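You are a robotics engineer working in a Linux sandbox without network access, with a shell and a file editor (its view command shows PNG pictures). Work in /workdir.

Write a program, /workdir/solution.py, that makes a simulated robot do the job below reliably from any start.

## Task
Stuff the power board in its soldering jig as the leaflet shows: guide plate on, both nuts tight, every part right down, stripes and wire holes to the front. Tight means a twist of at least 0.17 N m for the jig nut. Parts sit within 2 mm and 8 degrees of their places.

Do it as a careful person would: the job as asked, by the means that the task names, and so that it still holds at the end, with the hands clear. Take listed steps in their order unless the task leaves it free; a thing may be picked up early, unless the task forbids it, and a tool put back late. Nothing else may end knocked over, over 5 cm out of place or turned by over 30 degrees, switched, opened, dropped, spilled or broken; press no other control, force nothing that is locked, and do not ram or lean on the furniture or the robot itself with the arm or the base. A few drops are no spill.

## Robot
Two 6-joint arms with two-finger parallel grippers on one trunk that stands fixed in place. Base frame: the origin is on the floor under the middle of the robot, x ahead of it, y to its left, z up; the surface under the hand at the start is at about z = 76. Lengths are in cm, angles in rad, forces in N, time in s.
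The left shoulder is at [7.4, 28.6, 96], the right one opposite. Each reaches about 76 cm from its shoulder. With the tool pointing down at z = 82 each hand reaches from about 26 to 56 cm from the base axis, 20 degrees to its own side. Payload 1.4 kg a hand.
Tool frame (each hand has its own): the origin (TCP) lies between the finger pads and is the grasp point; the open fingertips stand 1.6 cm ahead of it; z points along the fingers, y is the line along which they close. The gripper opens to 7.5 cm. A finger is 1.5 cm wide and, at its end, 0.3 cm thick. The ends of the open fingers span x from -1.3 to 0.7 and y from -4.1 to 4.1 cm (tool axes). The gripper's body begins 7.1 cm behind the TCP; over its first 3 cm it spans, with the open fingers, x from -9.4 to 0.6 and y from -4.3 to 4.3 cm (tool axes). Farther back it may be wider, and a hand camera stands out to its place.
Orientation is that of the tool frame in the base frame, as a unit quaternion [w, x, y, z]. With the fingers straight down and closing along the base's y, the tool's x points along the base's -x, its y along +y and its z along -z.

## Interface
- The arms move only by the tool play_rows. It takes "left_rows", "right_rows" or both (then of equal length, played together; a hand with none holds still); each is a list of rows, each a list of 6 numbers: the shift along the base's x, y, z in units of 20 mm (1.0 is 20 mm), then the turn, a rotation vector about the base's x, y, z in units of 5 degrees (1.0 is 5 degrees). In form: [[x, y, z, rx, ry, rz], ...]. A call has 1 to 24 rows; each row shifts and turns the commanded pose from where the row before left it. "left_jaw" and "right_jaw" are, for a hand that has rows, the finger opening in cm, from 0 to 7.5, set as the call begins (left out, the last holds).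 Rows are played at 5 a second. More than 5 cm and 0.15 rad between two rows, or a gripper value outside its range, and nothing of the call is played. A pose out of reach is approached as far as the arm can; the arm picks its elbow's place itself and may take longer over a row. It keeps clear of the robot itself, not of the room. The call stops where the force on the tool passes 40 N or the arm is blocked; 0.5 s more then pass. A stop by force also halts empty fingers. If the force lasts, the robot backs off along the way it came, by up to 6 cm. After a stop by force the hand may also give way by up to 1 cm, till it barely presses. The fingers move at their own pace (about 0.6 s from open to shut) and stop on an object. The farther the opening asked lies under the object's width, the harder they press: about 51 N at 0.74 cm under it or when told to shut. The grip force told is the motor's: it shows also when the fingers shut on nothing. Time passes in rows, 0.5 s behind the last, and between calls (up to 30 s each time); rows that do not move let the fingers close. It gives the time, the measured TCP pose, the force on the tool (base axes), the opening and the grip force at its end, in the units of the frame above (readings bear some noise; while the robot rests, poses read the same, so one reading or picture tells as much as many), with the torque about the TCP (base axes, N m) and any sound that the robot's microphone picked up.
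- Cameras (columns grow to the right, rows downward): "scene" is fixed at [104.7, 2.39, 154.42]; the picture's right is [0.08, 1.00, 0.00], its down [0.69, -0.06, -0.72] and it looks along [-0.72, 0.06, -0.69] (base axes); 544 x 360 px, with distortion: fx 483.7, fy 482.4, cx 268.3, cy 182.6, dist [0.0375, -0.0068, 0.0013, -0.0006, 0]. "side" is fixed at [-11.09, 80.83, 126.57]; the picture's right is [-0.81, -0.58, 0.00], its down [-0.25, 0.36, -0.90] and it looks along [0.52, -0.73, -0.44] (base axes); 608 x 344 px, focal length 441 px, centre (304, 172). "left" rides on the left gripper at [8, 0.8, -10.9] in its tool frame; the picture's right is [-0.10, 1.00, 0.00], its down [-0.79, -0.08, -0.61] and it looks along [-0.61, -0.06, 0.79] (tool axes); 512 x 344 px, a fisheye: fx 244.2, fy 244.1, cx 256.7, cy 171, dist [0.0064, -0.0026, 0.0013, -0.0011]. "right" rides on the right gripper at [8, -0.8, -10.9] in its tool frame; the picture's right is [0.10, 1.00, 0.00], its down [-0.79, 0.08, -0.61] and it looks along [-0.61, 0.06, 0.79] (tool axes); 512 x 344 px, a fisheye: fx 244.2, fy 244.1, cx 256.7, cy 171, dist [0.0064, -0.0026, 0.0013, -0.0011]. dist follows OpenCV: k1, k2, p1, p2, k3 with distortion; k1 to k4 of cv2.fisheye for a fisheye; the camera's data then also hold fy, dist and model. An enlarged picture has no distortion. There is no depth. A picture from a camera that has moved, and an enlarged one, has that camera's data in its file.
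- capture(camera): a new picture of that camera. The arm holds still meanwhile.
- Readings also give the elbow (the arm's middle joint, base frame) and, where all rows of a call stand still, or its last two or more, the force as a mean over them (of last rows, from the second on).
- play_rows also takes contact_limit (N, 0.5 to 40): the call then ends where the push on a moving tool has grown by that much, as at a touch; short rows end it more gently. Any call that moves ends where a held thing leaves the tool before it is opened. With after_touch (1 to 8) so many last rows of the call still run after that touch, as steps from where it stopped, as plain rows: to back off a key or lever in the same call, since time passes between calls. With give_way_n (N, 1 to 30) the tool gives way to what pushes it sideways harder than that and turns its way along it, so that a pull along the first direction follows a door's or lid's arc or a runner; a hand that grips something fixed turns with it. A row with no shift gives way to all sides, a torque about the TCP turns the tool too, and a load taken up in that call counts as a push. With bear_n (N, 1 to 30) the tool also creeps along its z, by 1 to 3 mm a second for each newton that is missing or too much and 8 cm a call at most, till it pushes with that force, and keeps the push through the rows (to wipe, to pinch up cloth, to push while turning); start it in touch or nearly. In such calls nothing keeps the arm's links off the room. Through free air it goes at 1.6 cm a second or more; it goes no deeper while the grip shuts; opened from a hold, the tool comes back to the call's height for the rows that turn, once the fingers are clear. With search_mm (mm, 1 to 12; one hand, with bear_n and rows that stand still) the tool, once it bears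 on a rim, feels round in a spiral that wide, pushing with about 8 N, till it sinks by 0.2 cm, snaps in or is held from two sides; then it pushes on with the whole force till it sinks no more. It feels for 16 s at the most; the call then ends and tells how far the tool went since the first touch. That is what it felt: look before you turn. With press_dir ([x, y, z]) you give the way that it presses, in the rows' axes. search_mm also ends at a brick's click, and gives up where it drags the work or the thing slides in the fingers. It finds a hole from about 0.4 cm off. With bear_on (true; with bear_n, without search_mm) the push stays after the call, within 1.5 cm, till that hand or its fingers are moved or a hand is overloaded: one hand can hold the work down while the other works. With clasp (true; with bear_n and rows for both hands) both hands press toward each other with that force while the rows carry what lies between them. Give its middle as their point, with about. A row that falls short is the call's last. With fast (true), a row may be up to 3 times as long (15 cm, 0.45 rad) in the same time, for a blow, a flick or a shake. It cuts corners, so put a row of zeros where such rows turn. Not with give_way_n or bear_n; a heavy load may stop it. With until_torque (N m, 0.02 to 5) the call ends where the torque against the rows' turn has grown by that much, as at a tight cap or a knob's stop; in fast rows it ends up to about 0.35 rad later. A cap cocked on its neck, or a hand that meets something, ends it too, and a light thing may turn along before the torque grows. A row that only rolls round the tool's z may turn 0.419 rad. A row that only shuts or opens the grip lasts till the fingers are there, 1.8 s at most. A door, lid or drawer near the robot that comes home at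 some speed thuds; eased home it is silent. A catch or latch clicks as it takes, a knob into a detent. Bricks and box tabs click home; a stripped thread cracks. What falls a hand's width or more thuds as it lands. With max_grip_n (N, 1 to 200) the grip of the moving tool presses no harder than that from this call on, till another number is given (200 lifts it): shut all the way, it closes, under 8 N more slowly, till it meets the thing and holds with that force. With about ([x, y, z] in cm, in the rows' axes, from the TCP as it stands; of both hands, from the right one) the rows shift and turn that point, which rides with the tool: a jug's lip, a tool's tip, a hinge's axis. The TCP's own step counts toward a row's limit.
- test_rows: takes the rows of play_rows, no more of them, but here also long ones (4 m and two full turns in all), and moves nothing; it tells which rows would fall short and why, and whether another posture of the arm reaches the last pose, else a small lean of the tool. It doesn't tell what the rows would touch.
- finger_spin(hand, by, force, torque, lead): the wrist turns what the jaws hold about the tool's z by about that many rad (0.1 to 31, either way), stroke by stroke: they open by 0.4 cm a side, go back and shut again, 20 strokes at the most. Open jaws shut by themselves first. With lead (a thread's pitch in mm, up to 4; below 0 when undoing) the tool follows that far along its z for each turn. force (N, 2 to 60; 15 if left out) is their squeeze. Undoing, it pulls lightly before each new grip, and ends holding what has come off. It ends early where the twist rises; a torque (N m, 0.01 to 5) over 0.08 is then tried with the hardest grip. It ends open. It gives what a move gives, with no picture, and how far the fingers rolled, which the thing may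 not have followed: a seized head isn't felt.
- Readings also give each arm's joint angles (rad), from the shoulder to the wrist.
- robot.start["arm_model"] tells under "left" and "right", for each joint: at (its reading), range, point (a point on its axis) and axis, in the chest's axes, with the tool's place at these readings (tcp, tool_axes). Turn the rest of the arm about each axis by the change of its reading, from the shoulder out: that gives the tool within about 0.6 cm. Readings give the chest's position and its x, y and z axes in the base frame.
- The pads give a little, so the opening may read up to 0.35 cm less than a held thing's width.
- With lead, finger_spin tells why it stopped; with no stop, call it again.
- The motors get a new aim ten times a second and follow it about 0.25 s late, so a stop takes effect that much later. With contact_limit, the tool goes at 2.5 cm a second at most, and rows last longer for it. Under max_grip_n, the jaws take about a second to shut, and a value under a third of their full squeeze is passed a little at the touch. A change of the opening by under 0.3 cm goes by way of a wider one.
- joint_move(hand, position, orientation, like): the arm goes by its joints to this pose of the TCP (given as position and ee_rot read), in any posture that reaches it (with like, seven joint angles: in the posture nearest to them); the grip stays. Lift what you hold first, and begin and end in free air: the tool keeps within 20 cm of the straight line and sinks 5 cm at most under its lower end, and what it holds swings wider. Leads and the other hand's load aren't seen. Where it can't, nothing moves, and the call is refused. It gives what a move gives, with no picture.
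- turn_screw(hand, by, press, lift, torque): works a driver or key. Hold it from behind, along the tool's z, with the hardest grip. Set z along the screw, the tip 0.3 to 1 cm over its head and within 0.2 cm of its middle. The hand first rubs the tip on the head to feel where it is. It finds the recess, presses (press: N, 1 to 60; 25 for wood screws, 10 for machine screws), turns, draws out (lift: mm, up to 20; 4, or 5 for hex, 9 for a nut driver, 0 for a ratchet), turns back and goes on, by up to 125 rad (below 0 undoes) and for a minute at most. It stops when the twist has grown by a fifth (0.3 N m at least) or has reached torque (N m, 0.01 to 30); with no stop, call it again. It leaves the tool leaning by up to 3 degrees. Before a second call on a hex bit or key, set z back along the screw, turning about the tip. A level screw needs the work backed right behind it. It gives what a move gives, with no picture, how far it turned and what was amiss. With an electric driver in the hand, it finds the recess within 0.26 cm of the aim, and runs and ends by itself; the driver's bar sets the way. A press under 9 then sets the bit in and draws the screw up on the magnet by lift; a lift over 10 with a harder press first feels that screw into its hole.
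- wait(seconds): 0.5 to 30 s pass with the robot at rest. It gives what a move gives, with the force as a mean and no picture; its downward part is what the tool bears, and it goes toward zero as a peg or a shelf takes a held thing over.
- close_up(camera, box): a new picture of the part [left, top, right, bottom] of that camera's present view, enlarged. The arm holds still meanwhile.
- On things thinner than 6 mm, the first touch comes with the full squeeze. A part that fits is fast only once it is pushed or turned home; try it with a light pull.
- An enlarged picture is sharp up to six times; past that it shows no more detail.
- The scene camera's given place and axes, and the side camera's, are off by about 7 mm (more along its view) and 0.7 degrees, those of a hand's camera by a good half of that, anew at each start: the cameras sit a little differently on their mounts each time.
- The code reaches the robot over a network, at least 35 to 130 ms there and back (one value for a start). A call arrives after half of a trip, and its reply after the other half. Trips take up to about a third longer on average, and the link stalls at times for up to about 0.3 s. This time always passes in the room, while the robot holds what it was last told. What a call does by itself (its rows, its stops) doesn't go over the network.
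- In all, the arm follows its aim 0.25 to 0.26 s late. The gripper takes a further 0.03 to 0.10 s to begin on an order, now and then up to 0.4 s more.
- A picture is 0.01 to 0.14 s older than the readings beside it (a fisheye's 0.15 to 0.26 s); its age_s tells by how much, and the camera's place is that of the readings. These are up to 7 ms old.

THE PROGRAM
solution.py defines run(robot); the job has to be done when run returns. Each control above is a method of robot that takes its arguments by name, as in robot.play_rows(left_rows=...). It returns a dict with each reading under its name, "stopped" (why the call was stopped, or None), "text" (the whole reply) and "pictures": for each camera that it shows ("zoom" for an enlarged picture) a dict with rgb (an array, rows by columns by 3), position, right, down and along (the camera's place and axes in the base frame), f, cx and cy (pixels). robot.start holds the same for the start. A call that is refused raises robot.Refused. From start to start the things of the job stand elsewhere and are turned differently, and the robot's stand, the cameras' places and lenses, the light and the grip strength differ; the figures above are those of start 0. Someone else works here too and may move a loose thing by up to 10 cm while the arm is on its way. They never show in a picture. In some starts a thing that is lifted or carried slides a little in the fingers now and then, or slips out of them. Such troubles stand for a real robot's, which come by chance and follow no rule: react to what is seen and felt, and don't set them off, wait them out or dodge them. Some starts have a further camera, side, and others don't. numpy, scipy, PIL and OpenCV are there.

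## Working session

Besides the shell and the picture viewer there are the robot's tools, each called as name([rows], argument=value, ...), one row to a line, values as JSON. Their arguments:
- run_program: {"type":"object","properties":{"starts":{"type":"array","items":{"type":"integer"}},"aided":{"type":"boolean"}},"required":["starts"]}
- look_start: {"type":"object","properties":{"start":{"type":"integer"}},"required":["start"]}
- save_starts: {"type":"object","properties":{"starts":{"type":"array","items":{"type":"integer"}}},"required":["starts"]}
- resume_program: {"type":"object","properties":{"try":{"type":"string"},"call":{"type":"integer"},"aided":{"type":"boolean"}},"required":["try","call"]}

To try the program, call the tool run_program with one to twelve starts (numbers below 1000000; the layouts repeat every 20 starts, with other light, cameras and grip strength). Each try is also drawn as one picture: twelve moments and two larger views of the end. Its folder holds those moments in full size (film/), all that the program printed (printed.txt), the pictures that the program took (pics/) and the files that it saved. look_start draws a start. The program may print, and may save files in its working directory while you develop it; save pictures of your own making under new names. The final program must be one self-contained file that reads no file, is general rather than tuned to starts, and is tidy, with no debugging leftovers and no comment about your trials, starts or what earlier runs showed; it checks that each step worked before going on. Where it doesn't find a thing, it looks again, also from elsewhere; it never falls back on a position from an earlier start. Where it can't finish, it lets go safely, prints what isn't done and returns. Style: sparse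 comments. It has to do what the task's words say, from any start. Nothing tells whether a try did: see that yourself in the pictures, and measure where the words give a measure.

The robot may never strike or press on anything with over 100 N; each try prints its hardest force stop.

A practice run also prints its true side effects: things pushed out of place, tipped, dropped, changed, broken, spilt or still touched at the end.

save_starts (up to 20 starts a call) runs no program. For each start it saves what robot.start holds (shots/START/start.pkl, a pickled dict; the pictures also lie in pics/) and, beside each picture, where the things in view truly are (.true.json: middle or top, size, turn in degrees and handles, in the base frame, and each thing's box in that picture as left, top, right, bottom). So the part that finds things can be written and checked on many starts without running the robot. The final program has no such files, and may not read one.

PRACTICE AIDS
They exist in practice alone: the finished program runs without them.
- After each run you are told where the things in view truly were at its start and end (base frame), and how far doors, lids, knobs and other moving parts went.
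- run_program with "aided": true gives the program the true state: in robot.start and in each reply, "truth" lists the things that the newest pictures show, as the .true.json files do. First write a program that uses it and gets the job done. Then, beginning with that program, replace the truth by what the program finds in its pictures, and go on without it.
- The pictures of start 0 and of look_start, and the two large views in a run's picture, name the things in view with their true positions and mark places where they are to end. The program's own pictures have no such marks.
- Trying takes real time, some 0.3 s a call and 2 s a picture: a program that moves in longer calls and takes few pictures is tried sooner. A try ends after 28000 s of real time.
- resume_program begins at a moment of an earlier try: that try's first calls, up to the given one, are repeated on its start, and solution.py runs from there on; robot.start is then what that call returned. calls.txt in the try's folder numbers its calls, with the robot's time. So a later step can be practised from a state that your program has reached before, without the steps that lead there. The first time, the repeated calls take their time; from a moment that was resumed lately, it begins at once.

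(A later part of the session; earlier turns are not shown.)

View /workdir/runs/037_start78/film.png

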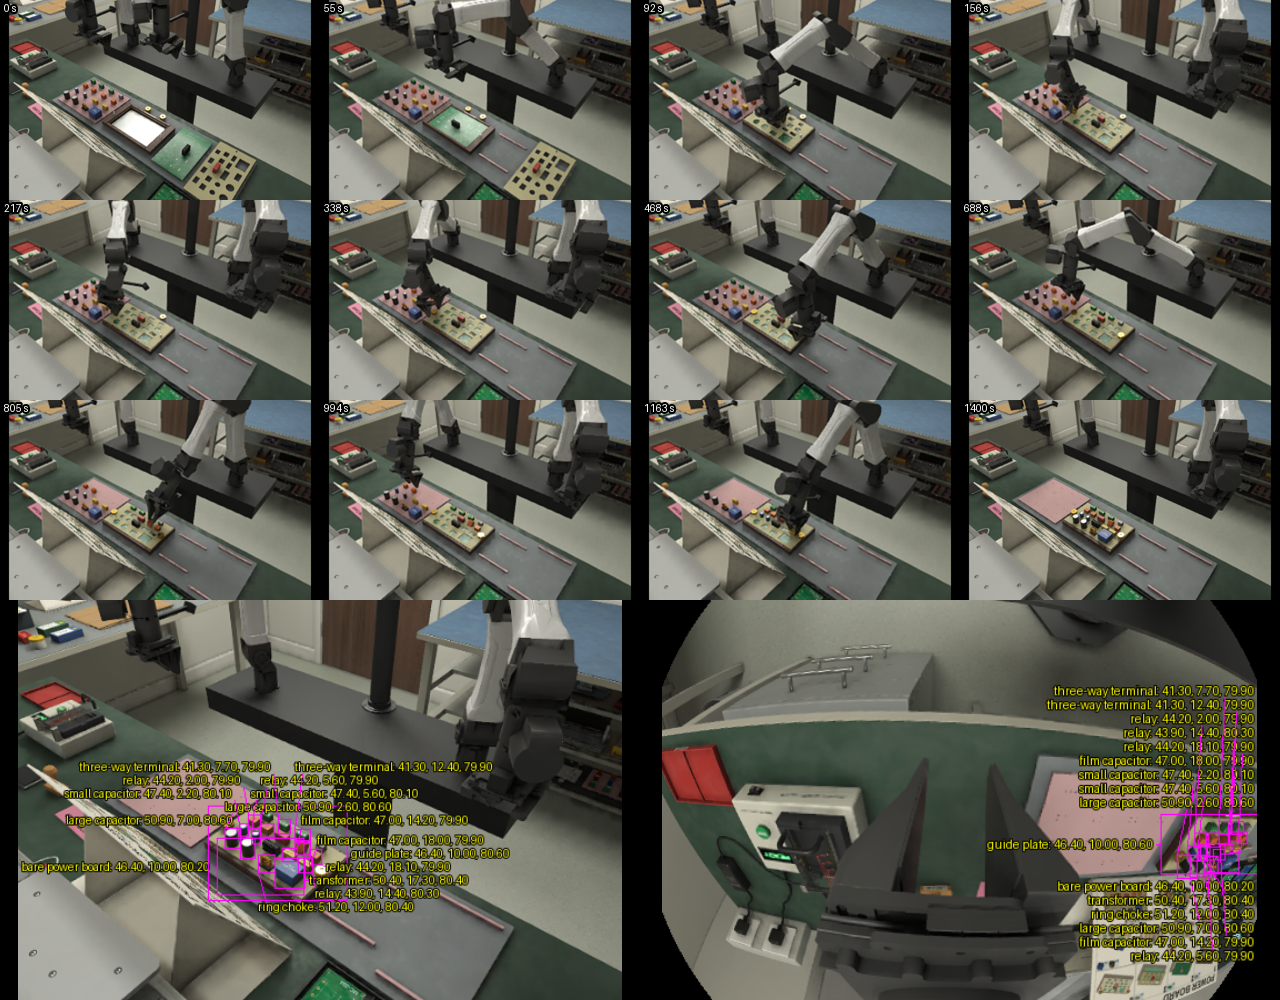

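```bash
cd /workdir; cp solution.py solution_037.py; cp -r src src_v12; ls runs/037_start78 runs/037_start78/film; cat runs/037_start78/printed.txt; ls src; wc -l src/*; grep -n "^def \|^class \|    def " solution.py
```

```text
runs/037_start78:
calls.txt
film
film.png
pics
printed.txt
solution.py

runs/037_start78/film:
00_0s.png
01_55s.png
02_92s.png
03_156s.png
04_217s.png
05_338s.png
06_468s.png
07_688s.png
08_805s.png
09_994s.png
10_1163s.png
11_1400s.png
The board is stuffed.
a_geom.py
a_look.py
b_view.py
c_arm.py
d_job.py
  145 src/a_geom.py
  398 src/a_look.py
  126 src/b_view.py
  364 src/c_arm.py
  633 src/d_job.py
 1666 total
12:def rot(vector):
16:def rotvec(R):
20:def rx(degrees):
24:def ry(degrees):
28:def rz(degrees):
32:def pose(p=(0, 0, 0), R=np.eye(3)):
38:def nudge(v):
42:def gap(A, B):
48:def offset(A, B):
53:def apply(T, X):
57:def raised(T, height):
61:def levelled(T):
65:def apart(A, B):
69:def yaw_of(T):
73:def tilt_of(T):
83:def signed(edges, sign):
87:def line(a, b, n, sign=0):
93:def corners(x, y, w, h, z):
97:def outline(x, y, w, h, z, sign=0, step=0.3):
102:def ring(x, y, r, z, sign=0, n=24):
107:def facing(edges, eye):
112:def higher_than(edges, level):
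116:def lowered(edges, depth):
120:def unblocked(edges, eye, blocks):
130:def prism(eye, w, h, top, foot, round_=False, step=0.15):
170:def finger_edges(opening):
176:def hold(point, lean):
181:def inside(x, y, cx, cy, w, h):
208:class Large:
212:    def image(self, view):
215:    def hide(self, view, T):
220:    def match(self, view, T, slack, level=False):
233:    def match_held(self, view, T, gripped):
237:    def seek(self, view, centre, radius, yaws):
250:class Plate(Large):
258:    def __init__(self):
261:    def edges(self, eye):
264:    def border(self, eye):
268:    def stencil(self, x, y):
273:class Board(Large):
284:    def edges(self, eye):
287:    def border(self, eye):
290:    def stencil(self, x, y):
294:class Jig(Large):
300:    def edges(self, eye):
303:    def border(self, eye):
307:    def stencil(self, x, y):
312:class Block:
317:    def __init__(self, name, depth, *colours):
323:    def piece(self, view, T):
330:    def pinch(self, lean):
334:    def bias(self, lean):
338:    def hide(self, view, T):
342:    def image(self, view):
345:    def stencil(self, x, y):
348:    def border(self, eye):
351:    def edges(self, eye):
354:    def loose_edges(self, eye):
357:    def marked(self, view, T):
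361:    def fit(self, view, T, spread, sunk=0.0, prior=None, edges=None):
363:        def shown(model):
373:    def match(self, view, T, slack):
377:    def match_tilted(self, view, T, slack):
380:    def match_held(self, view, T, gripped):
392:    def match_sunk(self, view, T):
403:class Terminal(Block):
406:    def __init__(self, name, depth, holes, *colours):
413:    def shows_front(self, eye):
416:    def edges(self, eye):
420:    def marked(self, view, T):
425:class Choke(Block):
429:    def __init__(self, *args):
433:    def stencil(self, x, y):
436:    def border(self, eye):
439:    def edges(self, eye):
451:    def marked(self, view, T):
455:class Can(Block):
459:    def __init__(self, name, depth, disc, stripe, *colours):
463:    def image(self, view):
468:    def stencil(self, x, y):
472:    def border(self, eye):
476:    def edges(self, eye):
484:    def marked(self, view, T):
490:class Knurled(Block):
493:    def __init__(self, *args):
497:    def stencil(self, x, y):
501:    def edges(self, eye, sign=0):
505:    def loose_edges(self, eye):
509:    def marked(self, view, T):
512:    def tilted_edges(self, eye):
516:    def match_tilted(self, view, T, slack):
528:    def height_on(self, view, axis, guess):
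546:class View:
549:    def __init__(self, picture):
557:    def project(self, T, X):
561:    def hide(self, T, X, margin=3):
566:    def shows(self, u, margin=3):
571:    def sample(self, u, image=None):
579:    def normals(self, T, edges):
585:    def find_edges(self, T, edges, reach, colour=None, least=2.0):
607:    def fit(self, T, model, spread, reaches=(6, 3, 1.5), colour=None, least=2.0, prior=None):
628:    def balance(self, grey):
639:    def where(self, *colours):
642:    def share_of(self, T, points, *colours):
648:    def contrast(self, *colours):
652:    def scan(self, thing, centre, radius, yaws):
672:class Trouble(Exception):
676:class Slip(Trouble):
680:class Defeat(Exception):
684:class Chain:
688:    def __init__(self, model, chest):
696:    def forward(self, q):
706:    def solve(self, goal, q):
717:    def reach(self, q):
719:        def moved(joint):
724:    def easy(self, q, margin, stretch):
733:class Arm:
746:    def __init__(self, robot, side):
765:    def take(self, reply):
778:    def stand(self, errors):
781:    def place(self, errors, turn=0):
784:    def jacobian(self, q, point):
789:    def joints(self, T, near):
794:    def solved(self, T, near):
804:    def reaches(self, T, stretch=0.978):
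807:    def observe(self, view, seen, known, unknown=(0, 0, 0, 0, 0, 0)):
809:        def miss(errors):
830:    def band_at(self, q):
835:    def band(self):
838:    def play(self, commands, jaw=None, free=True, **options):
865:    def fade_sag(self, travel):
873:    def learn_slack(self, travel):
887:    def forget_slack(self):
891:    def route(self, goals, step):
903:    def follow(self, path, rest=1, **options):
914:    def go(self, *goals, step=2.5, **options):
917:    def miss(self, goal, point, arc=False):
927:    def near(self, goal, within, point, arc=False):
930:    def settle(self, goal, within, point, arc=False, tries=4):
948:    def shoulder_turn(self, q, height):
951:    def over(self, T, height):
956:    def dip(self, depth, free=False):
963:    def creep(self, steps, point):
975:    def bear(self, steps, point=(0, 0, 0), local=None, free=False, **options):
984:    def held_off(self, T, point=(0, 0, 0)):
988:    def fingertip_depth(self):
992:    def grip(self, opening, rows=3, **options):
998:    def look(self, box=WIDE):
1008:    def learn_camera(self):
1031:    def finger_colour(self, view):
1048:def tipped(home, corner, inward, height, rise):
1055:def shake(T, across, down):
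1060:def turned(axis, height, yaw):
1064:def within(values, limits):
1068:class Job:
1069:    def __init__(self, robot):
1078:    def aloft(self, arm, T):
1082:    def move(self, arm, goal, step, **options):
1089:    def parked(self, arm):
1092:    def park(self, arm):
1096:    def travel(self, arm, goal, **options):
1100:    def lookout(self, arm, x, y, z, yaw=0.0, jaw=7.5):
1109:    def learn(self, arm):
1116:    def level_by(self, arm, view, seen):
1123:    def search(self, thing, yaws=np.arange(0, 360, 4)):
1135:    def anchor(self, arm, view, slack=0.6, seek=True):
1150:    def calibrate(self, arm, looks=4):
1165:    def hide_nearer(self, view, T):
1176:    def spot(self, view, kind, x, y, radius):
1187:    def pieces(self, kind, among=None):
1190:    def doubts(self, piece):
1193:    def note(self, piece):
1199:    def take_stock(self, kind):
1216:    def sight_large(self, arm, thing, box=Arm.MIDDLE, leeway=1.5):
1225:    def grounded(self, view, piece):
1231:    def sight_small(self, arm, piece):
1245:    def locate(self, arm, piece, grasp):
1263:    def close_on(self, arm, thing, grasp):
1286:    def set_upright(self, arm, piece, T):
1298:    def pick_large(self, arm, thing):
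1306:    def pick_small(self, arm, piece, lean):
1311:    def check_load(self, arm, view):
1319:    def glance(self, arm):
1325:    def line_up(self, arm, landing, height, tolerance, point=(0, 0, 0)):
1343:    def lift(self, arm, height):
1346:    def let_go(self, arm, play, height):
1352:    def put_back(self):
1361:    def persist(self, step, *args):
1372:    def withdraw(self):
1379:    def survey(self):
1388:    def seat_board(self):
1402:    def fit_plate(self):
1427:    def turning_room(self, axis):
1431:            def fits(yaw):
1441:    def start_nut(self, stud, axis, arm, lean, first, last):
1462:    def regrip(self, axis, height, arm, lean, first):
1476:    def twist(self, arm, axis, angle, step, pause=0, **options):
1483:    def firm_stroke(self, arm, axis, angle):
1496:    def tighten(self, stud, axis, arm, lean, first, last):
1519:    def fit_nut(self, stud):
1533:    def home(self, kind, window):
1536:    def least_lean(self, arm, kind, *places):
1543:    def best_way(self, kind, home):
1553:    def lower_in(self, arm, aim, other_corner):
1565:        def step(T, rows, *push):
1568:        def at(inward, height):
1571:        def level():
1595:    def insert(self, arm, home):
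1612:    def seen_down(self, arm, kind, home):
1625:    def fit_part(self, kind, window):
1646:    def steps(self):
1652:def run(robot):
```

```bash
cd /workdir; sed -n 1305,1378p solution.py; sed -n 1530,1666p solution.py; sed -n 312,402p solution.py
```

```text
    def pick_small(self, arm, piece, lean):
        self.loose.remove(piece)
        self.locate(arm, piece, piece.pinch(lean))
        self.close_on(arm, piece, piece.pinch(lean))

    def check_load(self, arm, view):
        if isinstance(arm.load, Block):
            self.hide_nearer(view, arm.tool @ arm.local)
        seen = arm.load.match_held(view, arm.eye @ arm.local, arm.eye @ arm.gripped)
        if seen is not None:
            arm.local = inv(arm.eye) @ seen
        arm.load.hide(view, arm.eye @ arm.local)

    def glance(self, arm):
        """Looks how the load sits in the hand, and where the hand is over the jig."""
        view = arm.look(Arm.MIDDLE if isinstance(arm.load, Block) else Arm.WIDE)
        self.check_load(arm, view)
        return self.anchor(arm, view)

    def line_up(self, arm, landing, height, tolerance, point=(0, 0, 0)):
        """Brings the held thing to where a dip by this height lands a point of it within these cm and degrees."""
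        above = self.aloft(arm, landing @ inv(arm.local))
        self.travel(arm, above)
        if not self.glance(arm):
            self.travel(arm, pose(-5 * levelled(landing)[:3, 1]) @ above)
            if not self.glance(arm):
                self.calibrate(arm, 1)
            self.travel(arm, above)
        for attempt in range(4):
            goal, spot = arm.over(landing @ inv(arm.local), height), apply(arm.local, point)
            if attempt == 0:
                arm.go(goal, step=0.8)
            elif arm.near(goal, 1.4 * np.array(tolerance), spot, arc=True):
                return
            arm.settle(goal, np.array(tolerance), spot, arc=True)
            self.glance(arm)

    def lift(self, arm, height):
        arm.go(raised(arm.tool, height), step=0.8)

    def let_go(self, arm, play, height):
        arm.load = None
        arm.go(arm.tool, free=False, rest=0)
        arm.grip(arm.opening + play)
        self.lift(arm, height)

    def put_back(self):
        for arm in self.arms:
            if arm.load:
                thing, T = arm.load, arm.load.place
                self.travel(arm, self.aloft(arm, T @ inv(arm.local)))
                arm.go(raised(T, 0.8) @ inv(arm.local), step=1.2)
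                arm.bear([(T, (0, 0, 0), 3), (T, (0, 0, -2.5), 3)])
                self.let_go(arm, 2.0, 3)

    def persist(self, step, *args):
        """Tries a step again where it goes wrong."""
        for left in range(5, -1, -1):
            try:
                self.put_back()
                return step(*args)
            except Trouble as trouble:
                if not left:
                    raise
                print("Trying again:", trouble)

    def withdraw(self):
        self.put_back()
        for arm in self.arms:
            self.park(arm)

    # The board and the guide plate


    # The parts

    def home(self, kind, window):
        return self.plate.place @ pose((*window, BOARD_TOP + kind.height))

    def least_lean(self, arm, kind, *places):
        for lean in LEANS:
            grasps, stretch = [T @ kind.pinch(lean) for T in places], 0.962 if lean < 39 else 0.978
            if all(arm.reaches(T, stretch) and arm.reaches(raised(T, self.clear + kind.hang - T[2, 3])) for T in grasps):
                return lean
        return np.inf

    def best_way(self, kind, home):
        """The lean, the arm and the piece that take a loose part to its place with the least stretching."""
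        ways = [(self.least_lean(arm, kind, piece.place, home), arm, piece) for arm in self.arms for piece in self.pieces(kind)]
        way = min(ways, key=lambda way: way[0] + 0.25 * self.least_lean(way[1], kind, home) + 20 * self.doubts(way[2]))
        if np.isinf(way[0]):
            self.missed += self.pieces(kind)
            self.loose = [piece for piece in self.loose if piece.name != kind.name]
            raise Trouble("no arm reaches both a %s and its window" % kind.name)
        return way

    def lower_in(self, arm, aim, other_corner):
        """Lowers the tipped part into its window, draws its lowest corner into the window's corner and rights it.
        Tells whether it felt the part go right down."""
        part = arm.load
        half = np.array([part.length, part.width]) * (0.354 if part.round_ else 0.5)
        rise = min(0.3, 0.36 * half.min())
        # The front corner leads, unless tipping forward would take the camera down to the plate's level.
        front = tipped(aim, np.r_[-arm.way * half[0], -half[1], -part.height], 0, 1.5, rise) @ inv(arm.local) @ inv(arm.eye)
        low = front[2, 3] < self.plate.place[2, 3] + 1.8
        toward = np.array([-arm.way, 1 if low != other_corner else -1])
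        corner = np.r_[toward * half, -part.height]

        def step(T, rows, *push):
            return T, np.multiply(push or 0, (*toward, -1)), rows

        def at(inward, height):
            return tipped(aim, corner, inward, height, rise)

        def level():
            return arm.held_off(aim, corner)[2]

        self.line_up(arm, at(0, 1.1), 0.45, (0.12, 0.12, 0.25, 1.5, 1.5, 0.6), corner)
        for _ in range(3):
            if level() > 1.25:
                arm.dip(level() - 1.08, free=True)
        arm.creep([step(at(0.22, min(0.8, level() - 0.1)), 2), step(at(0.22, 0.55 - rise), 2)], corner)
        for down in (1, 2):
            if level() > 0.85 - rise:
                arm.creep([step(at(0.22, 0.55 - rise), 3, 0, 0, down)], corner)
        if level() > 0.85:
            return False
        z = min(level(), 0.85 - rise) - 0.1
        arm.creep([step(at((-0.1, 0.22), z), 3, 2.5, 0, 0.7), step(at(-0.1, z - 0.05), 3, 0.8, 2.5, 0.7),
                   step(at((-0.2, -0.1), z - 0.07), 2, 2.5, 1.2, 0.7)], corner)
        arm.bear([step(at(0, z), 1, 2, 2, 1.5), step(raised(aim, 0.35), 5, 1.5, 1.5, 2)], corner)
        arm.creep([step(raised(aim, -0.1), 3, 1, 1, 4), step(raised(aim, -0.2), 2, 0, 0, 5)], corner)
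        # Fingers that reach deep come to rest on the plate. The part then sinks the rest of its way when let go.
        limit = np.clip(arm.fingertip_depth() - part.height - BOARD_TOP + 0.05, 0.25, 0.48)
        if abs(level() - limit) < 0.12:
            self.glance(arm)
        return within(arm.held_off(aim, corner)[:3], (0.45, 0.5, 0.6)) and level() < limit

    def insert(self, arm, home):
        """Tells whether it felt the held part go right down into its window."""
        for attempt, (shift, turn, other_corner) in enumerate(ATTEMPTS):
            try:
                if attempt:
                    self.lift(arm, 1.5)
                if self.lower_in(arm, home @ pose((0, shift, 0.1), rz(turn * arm.load.round_)), other_corner):
                    return True
            except Slip:
                if norm(apply(arm.tool, PAD) - home[:3, 3]) > 1.5:
                    raise
                break
            except Trouble:
                if attempt == len(ATTEMPTS) - 1:
                    raise
        return False

    def seen_down(self, arm, kind, home):
        """Whether a part is seen right down in its place and facing the front."""
        for attempt in range(2):
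            if attempt:
                self.lift(arm, 2.5)
            view = arm.look(Arm.MIDDLE)
            self.anchor(arm, view)
            self.hide_nearer(view, home)
            seen = kind.match_sunk(view, view.world @ home)
            if seen is not None and within(offset(home, inv(view.world) @ seen), (0.25, 0.35, 0.27, 5, 5, 5)):
                return True
        return False

    def fit_part(self, kind, window):
        self.take_stock(kind)
        lean, arm, piece = self.best_way(kind, self.home(kind, window))
        self.pick_small(arm, piece, lean)
        felt = 0
        for attempt in range(4):
            if attempt:
                piece.place = raised(self.home(kind, window), 0.3)
                self.travel(arm, raised(piece.place, 1.6) @ piece.pinch(lean), jaw=kind.length + 1.2)
                self.close_on(arm, piece, piece.pinch(lean))
            felt += self.insert(arm, self.home(kind, window) @ pose((0, kind.bias(lean), 0)))
            self.let_go(arm, 0.8, 2.5)
            seen = self.seen_down(arm, kind, self.home(kind, window))
            if felt == 3 and not seen:
                print("A %s feels right down, but the camera doesn't confirm it." % kind.name)
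            if seen or felt == 3:
                self.plate.blocks.append((*window, kind.length, kind.width, BOARD_TOP + kind.height))
                self.wanted[kind.name] -= 1
                return
        raise Defeat("a %s won't go right down in its window" % kind.name)

    def steps(self):
        return ([("finding the jig", self.survey), ("board", self.seat_board), ("guide plate", self.fit_plate)]
                + [("nut", self.fit_nut, stud) for stud in STUDS]
                + [(kind.name, self.fit_part, kind, window) for kind in PARTS for window in WINDOWS[kind.name]])


def run(robot):
    job = Job(robot)
    steps = job.steps()
    failures = (Trouble, Defeat, robot.Refused, np.linalg.LinAlgError)
    try:
        while steps:
            job.persist(*steps[0][1:])
            steps.pop(0)
    except failures as failure:
        print("Stopped:", failure)
    try:
        job.withdraw()
    except failures as failure:
        print("The hands may not be clear:", failure)
    print("Not done: " + ", ".join(step[0] for step in steps) if steps else "The board is stuffed.")
class Block:
    """A small thing, gripped at a depth below its top. Its origin is the middle of its top."""
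    cell, enough, agree, round_ = 0.1, 0.5, 0.65, False
    yaws, yaw_spread, likely = np.arange(-75, 76, 15), 0.15, (24, 0, 0)

    def __init__(self, name, depth, *colours):
        self.name, self.depth, self.colours = name, depth, colours
        self.length, self.width, self.height = SIZES[name]
        self.extent = np.hypot(self.length, self.width) / 2 + 0.5
        self.levels, self.hang, self.rests = (0, -self.height), self.height + 0.7, FOAM_TOP + self.height

    def piece(self, view, T):
        """One of this kind, as it was just fitted to a view."""
        piece = copy.copy(self)
        piece.place, piece.sure = levelled(inv(view.world) @ T), view.share > self.agree + 0.1
        piece.merit = (piece.sure, round(view.share, 1), view.points)
        return piece

    def pinch(self, lean):
        """A grasp whose fingertips reach about equally deep at any lean."""
        return hold((0, 0, 0.7 * np.sin(np.radians(lean - 12)) - self.depth), lean) @ pose(-PAD)

    def bias(self, lean):
        """How far behind its true place it seems to be in the hand. A low block seen at a flat angle seems nearer."""
        return 0.05 if self.round_ else -0.1 - 0.006 * max(0, lean - 20) * (self.height < 2.5)

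    def hide(self, view, T):
        top = ring(0, 0, self.length / 2, 0, n=12)[:, :3] if self.round_ else corners(0, 0, self.length, self.width, 0)
        view.hide(T, np.vstack([top, top - (0, 0, self.height + 0.5)]))

    def image(self, view):
        return view.contrast(*self.colours)

    def stencil(self, x, y):
        return 2.0 * inside(x, y, 0, 0, self.length, self.width) - inside(x, y, 0, 0, self.length + 0.8, self.width + 0.8)

    def border(self, eye):
        return signed(prism(eye, self.length, self.width, 0, -self.height, self.round_)[0], -COLOUR)

    def edges(self, eye):
        return np.vstack(prism(eye, self.length - 0.04, self.width - 0.04, -0.01, 0.01 - self.height))

    def loose_edges(self, eye):
        return self.edges(eye)

    def marked(self, view, T):
        """Whether the colours tell it from other things of a like outline."""
        return True

    def fit(self, view, T, spread, sunk=0.0, prior=None, edges=None):
        """Refines a pose, of which the lowest cm may be sunk out of sight. Gives None if the thing isn't there."""
        def shown(model):
            return lambda eye: higher_than(model(eye), sunk - self.height - 0.1)

        prior = T if prior is None else prior
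        colour, pixels, slack = view.contrast(*self.colours) * 30, view.f / max(T[2, 3], 5), max(spread[:2])
        if slack > 0.3:
            T, _ = view.fit(T, shown(self.border), spread, np.geomspace(max(slack * pixels, 3), 3, 3), colour)
        T, share = view.fit(T, shown(edges or self.edges), spread, (max(0.2 * pixels, 3), 3, 2, 1.5), colour, 3, prior)
        return T if share > self.agree and view.points > 20 else None

    def match(self, view, T, slack):
        T = self.fit(view, T, (slack, slack, 0.4, 0.002, 0.002, self.yaw_spread), edges=self.loose_edges)
        return T if T is not None and self.marked(view, T) else None

    def match_tilted(self, view, T, slack):
        return None

    def match_held(self, view, T, gripped):
        """Refines its pose in the hand, where it may have slid since it was gripped."""
        turn = self.yaw_spread if self.round_ else 0.008
        best = self.fit(view, T, (0.1, 0.2, 0.15, 0.008, 0.006, turn), prior=gripped)
        points, agree = (0, 0.8) if best is None else (view.points, 0.85)
        for slide in () if best is not None and view.share > 0.85 else (0, -0.4, 0.4):
            guess = T @ pose((0, 0, slide))
            seen = self.fit(view, guess, (0.15, 0.25, 0.3, 0.01, 0.008, turn))
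            if seen is not None and view.share > agree and view.points > 1.15 * points and norm(gap(T, seen)[:3]) < 0.9:
                best, points = seen, view.points
        return best

    def match_sunk(self, view, T):
        """Its pose in its window, where it may stand too high or askew."""
        fits, foot = [], np.array([0, 0, -self.height])
        for z, pitch, roll in ((0, 0, 0), (0.35, 0, 0), (0.7, 0, 0), (0.3, -10, 0), (0.3, 10, 0), (0.3, 0, -8), (0.3, 0, 8)):
            give, worth = (0.04, 0.8) if pitch or roll else (0.002, 1)
            guess = T @ pose(foot + (0, 0, z), rx(pitch) @ ry(roll)) @ pose(-foot)
            seen = self.fit(view, guess, (0.1, 0.1, 0.15, give, give, self.yaw_spread), 1.0)
            fits.append((view.points * worth, seen))
        return max(fits, key=lambda fit: fit[0])[1]
```

```bash
cd /workdir; cat q1.py; sed -n 560,760p runs/037_start78/calls.txt | cut -c1-150; ls runs/037_start78/pics | wc -l
```

```text
import sys,glob,cv2,numpy as np,re
run=sys.argv[1]; calls=[int(l.split()[0]) for l in open(f'runs/{run}/calls.txt') if 'close_up' in l]
files=sorted(glob.glob(f'runs/{run}/pics/*zoom.png'),key=lambda f:int(re.findall(r'(\d+)_zoom',f)[0]))
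print(len(calls),len(files))
a,b=int(sys.argv[2]),int(sys.argv[3]); ims=[]
for c,f in zip(calls,files):
    if a<=c<=b:
        im=cv2.imread(f); im=cv2.resize(im,(420,380)); im=np.clip(im*1.5,0,255).astype(np.uint8); cv2.putText(im,'%d %s'%(c,f[-12:-9]),(4,16),0,0.55,(0,255,255),1); ims.append(im)
while len(ims)%4: ims.append(ims[0]*0)
cv2.imwrite('v/a.png',np.vstack([np.hstack(ims[i:i+4]) for i in range(0,len(ims),4)]))
560 802.2 s play_rows
561 802.2 s close_up
562 803.7 s play_rows
563 805.3 s play_rows
564 807.6 s play_rows
565 809.6 s play_rows
566 811.4 s play_rows
567 811.4 s close_up
568 812.9 s play_rows
569 814.2 s play_rows
570 814.3 s close_up
571 816.0 s play_rows
572 816.9 s play_rows
573 816.9 s close_up
574 818.0 s play_rows
575 819.0 s play_rows
576 819.0 s close_up
577 820.5 s play_rows
578 821.6 s play_rows
579 823.2 s play_rows
580 824.5 s play_rows
581 826.9 s play_rows
582 828.9 s play_rows
583 830.6 s play_rows
584 832.0 s play_rows
585 833.6 s play_rows
586 833.7 s close_up
587 835.1 s play_rows
588 835.2 s close_up
589 836.2 s play_rows
590 837.2 s play_rows
591 837.2 s close_up
592 838.3 s play_rows
593 839.3 s play_rows
594 839.3 s close_up
595 840.8 s play_rows
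596 842.4 s play_rows
597 844.7 s play_rows
598 846.7 s play_rows
599 848.6 s play_rows
600 849.9 s play_rows
601 851.3 s play_rows
602 851.3 s close_up
603 853.0 s play_rows
604 853.0 s close_up
605 854.7 s play_rows
606 856.3 s play_rows
607 857.2 s play_rows
608 857.2 s close_up
609 858.3 s play_rows
610 859.2 s play_rows
611 860.2 s play_rows
612 861.1 s play_rows
613 861.2 s close_up
614 862.9 s play_rows
615 864.4 s play_rows
616 866.8 s play_rows
617 868.8 s play_rows
618 870.5 s play_rows
619 871.9 s play_rows
620 873.4 s play_rows
621 873.5 s close_up
622 875.1 s play_rows
623 875.2 s close_up
624 877.0 s play_rows
625 878.6 s play_rows
626 879.6 s play_rows
627 880.5 s play_rows
628 881.5 s play_rows
629 881.5 s close_up
630 882.8 s play_rows
631 884.4 s play_rows
632 885.7 s play_rows
633 887.0 s play_rows
634 889.4 s play_rows
635 891.4 s play_rows
636 893.1 s play_rows
637 894.5 s play_rows
638 896.0 s play_rows
639 896.0 s close_up
640 897.8 s play_rows
641 897.8 s close_up
642 899.5 s play_rows
643 901.0 s play_rows
644 901.1 s close_up
645 902.5 s play_rows
646 903.7 s play_rows
647 905.4 s play_rows
648 906.8 s play_rows
649 908.1 s play_rows
650 910.6 s play_rows
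651 912.5 s play_rows
652 914.3 s play_rows
653 915.0 s play_rows
654 916.2 s play_rows
655 917.7 s play_rows
656 917.8 s close_up
657 919.5 s play_rows
658 919.5 s close_up
659 921.2 s play_rows
660 922.5 s play_rows
661 923.7 s play_rows
662 925.3 s play_rows
663 925.3 s close_up
664 926.9 s play_rows
665 927.0 s close_up
666 928.6 s play_rows
667 928.7 s close_up
668 930.4 s play_rows
669 932.2 s play_rows
670 933.2 s play_rows
671 933.2 s close_up
672 934.5 s play_rows
673 936.0 s play_rows
674 938.4 s play_rows
675 940.4 s play_rows
676 942.1 s play_rows
677 942.1 s close_up
678 943.6 s play_rows
679 945.0 s play_rows
680 945.0 s close_up
681 946.8 s play_rows
682 946.8 s close_up
683 948.1 s play_rows
684 949.2 s play_rows
685 950.8 s play_rows
686 953.1 s play_rows
687 955.1 s play_rows
688 956.9 s play_rows
689 957.7 s play_rows
690 959.4 s play_rows
691 960.9 s play_rows
692 961.0 s close_up
693 962.6 s play_rows
694 962.7 s close_up
695 964.1 s play_rows
696 965.5 s play_rows
697 966.6 s play_rows
698 968.0 s play_rows
699 968.1 s close_up
700 969.8 s play_rows
701 969.8 s close_up
702 971.4 s play_rows
703 971.5 s close_up
704 973.1 s play_rows
705 974.7 s play_rows
706 977.1 s play_rows
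707 979.0 s play_rows
708 980.8 s play_rows
709 981.6 s play_rows
710 982.8 s play_rows
711 984.3 s play_rows
712 984.4 s close_up
713 986.0 s play_rows
714 986.1 s close_up
715 990.5 s play_rows
716 993.6 s play_rows
717 993.7 s close_up
718 994.7 s play_rows
719 994.7 s close_up
720 996.1 s play_rows
721 997.1 s play_rows
722 998.1 s play_rows
723 999.0 s play_rows
724 1000.2 s play_rows
725 1001.7 s play_rows
726 1001.8 s close_up
727 1004.8 s play_rows
728 1004.8 s close_up
729 1006.5 s play_rows
730 1006.5 s close_up
731 1007.5 s play_rows
732 1007.6 s close_up
733 1009.0 s play_rows
734 1010.6 s play_rows
735 1013.0 s play_rows
736 1014.9 s play_rows
737 1016.7 s play_rows
738 1017.4 s play_rows
739 1018.6 s play_rows
740 1020.1 s play_rows
741 1020.1 s close_up
742 1023.9 s play_rows
743 1024.0 s close_up
744 1025.2 s play_rows
745 1025.2 s close_up
746 1026.7 s play_rows
747 1027.6 s play_rows
748 1028.8 s play_rows
749 1030.3 s play_rows
750 1030.4 s close_up
751 1033.6 s play_rows
752 1033.7 s close_up
753 1035.3 s play_rows
754 1036.3 s play_rows
755 1036.4 s close_up
756 1037.4 s play_rows
757 1038.4 s play_rows
758 1039.3 s play_rows
759 1040.3 s play_rows
760 1040.3 s close_up
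482
```

```bash
cd /workdir; python q1.py 037_start78 656 716; ls; cat x6.py 2>/dev/null | head -80; ls *.py
```

```text
237 237
B009.pkl
D009.pkl
J009.pkl
R009.pkl
T_board.pkl
T_boardB.pkl
T_jig.pkl
T_plate.pkl
T_plateB.pkl
a1.py
a10.py
a11.py
a12.py
a13.py
a14.py
a15.py
a16.py
a17.py
a2.py
a3.py
a4.py
a5.py
a6.py
a7.py
a8.py
a9.py
an1.py
an2.py
an3.py
an4.py
b1.py
b2.py
b3.py
b4.py
b5.py
b6.py
build.py
c1.py
c2.py
c3.py
c4.py
c5.py
c6.py
c7.py
c8.py
cl.py
corr.pkl
crop.py
crop2.py
d1.py
d2.py
d3.py
d4.py
dev.py
e1.py
e10.py
e11.py
e12.py
e2.py
e3.py
e4.py
e5.py
e6.py
e7.py
e8.py
e9.py
err3.pkl
f1.py
f2.py
f3.py
f4.py
f5.py
f6.py
fing.pkl
g1.py
g2.py
h1.py
h2.py
h3.py
harness.py
ins.py
jigviews.pkl
k1.py
k10.py
k11.py
k12.py
k13.py
k14.py
k15.py
k16.py
k2.py
k3.py
k4.py
k5.py
k6.py
k7.py
k8.py
k9.py
kin.py
m1.py
m2.py
m3.py
m4.py
m5.py
m6.py
mock.py
mont.py
mv.py
n1.pkl
n1.py
n2.py
n3.py
n4.pkl
n4.py
n5.pkl
n5.py
n6.py
n7.py
n8.py
n9.py
ov.py
p1.py
p10.py
p11.py
p12.py
p13.py
p2.py
p3.pkl
p3.py
p4.py
p5.py
p6.py
p7.pkl
p7.py
p8.py
p9.py
pics
plot.py
q1.py
q2.py
q3.py
r1.py
raw.py
reach.py
reach2.py
reg.pkl
runs
s1.py
s2.py
shim.py
shots
slack.pkl
solution.py
solution_032.py
solution_037.py
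src
src_v1
src_v10
src_v11
src_v12
src_v2
src_v3
src_v4
src_v5
src_v6
src_v7
src_v8
src_v9
start0
tr.py
v
vis0.py
x1.py
x2.py
x3.py
x4.py
x5.py
x6.py
x7.py
def script(job):
    out = []
    for i, step in enumerate(job.steps()):
        t, n = Dev.clock, Dev.calls
        say('STEP', step[0], step[2:][-1:])
        try:
            job.persist(*step[1:])
        except (Trouble, Defeat, Dev.robot.Refused, np.linalg.LinAlgError) as e:
            tell('FAILED', step[0], e)
            break
        out.append('%s %d' % (step[0][:5], Dev.calls - n))
        if Dev.calls > 1300:
            tell('CUT SHORT')
            break
    print(', '.join(out))
    job.withdraw()
a1.py
a10.py
a11.py
a12.py
a13.py
a14.py
a15.py
a16.py
a17.py
a2.py
a3.py
a4.py
a5.py
a6.py
a7.py
a8.py
a9.py
an1.py
an2.py
an3.py
an4.py
b1.py
b2.py
b3.py
b4.py
b5.py
b6.py
build.py
c1.py
c2.py
c3.py
c4.py
c5.py
c6.py
c7.py
c8.py
cl.py
crop.py
crop2.py
d1.py
d2.py
d3.py
d4.py
dev.py
e1.py
e10.py
e11.py
e12.py
e2.py
e3.py
e4.py
e5.py
e6.py
e7.py
e8.py
e9.py
f1.py
f2.py
f3.py
f4.py
f5.py
f6.py
g1.py
g2.py
h1.py
h2.py
h3.py
harness.py
ins.py
k1.py
k10.py
k11.py
k12.py
k13.py
k14.py
k15.py
k16.py
k2.py
k3.py
k4.py
k5.py
k6.py
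k7.py
k8.py
k9.py
kin.py
m1.py
m2.py
m3.py
m4.py
m5.py
m6.py
mock.py
mont.py
mv.py
n1.py
n2.py
n3.py
n4.py
n5.py
n6.py
n7.py
n8.py
n9.py
ov.py
p1.py
p10.py
p11.py
p12.py
p13.py
p2.py
p3.py
p4.py
p5.py
p6.py
p7.py
p8.py
p9.py
plot.py
q1.py
q2.py
q3.py
r1.py
raw.py
reach.py
reach2.py
s1.py
s2.py
shim.py
solution.py
solution_032.py
solution_037.py
tr.py
vis0.py
x1.py
x2.py
x3.py
x4.py
x5.py
x6.py
x7.py
```

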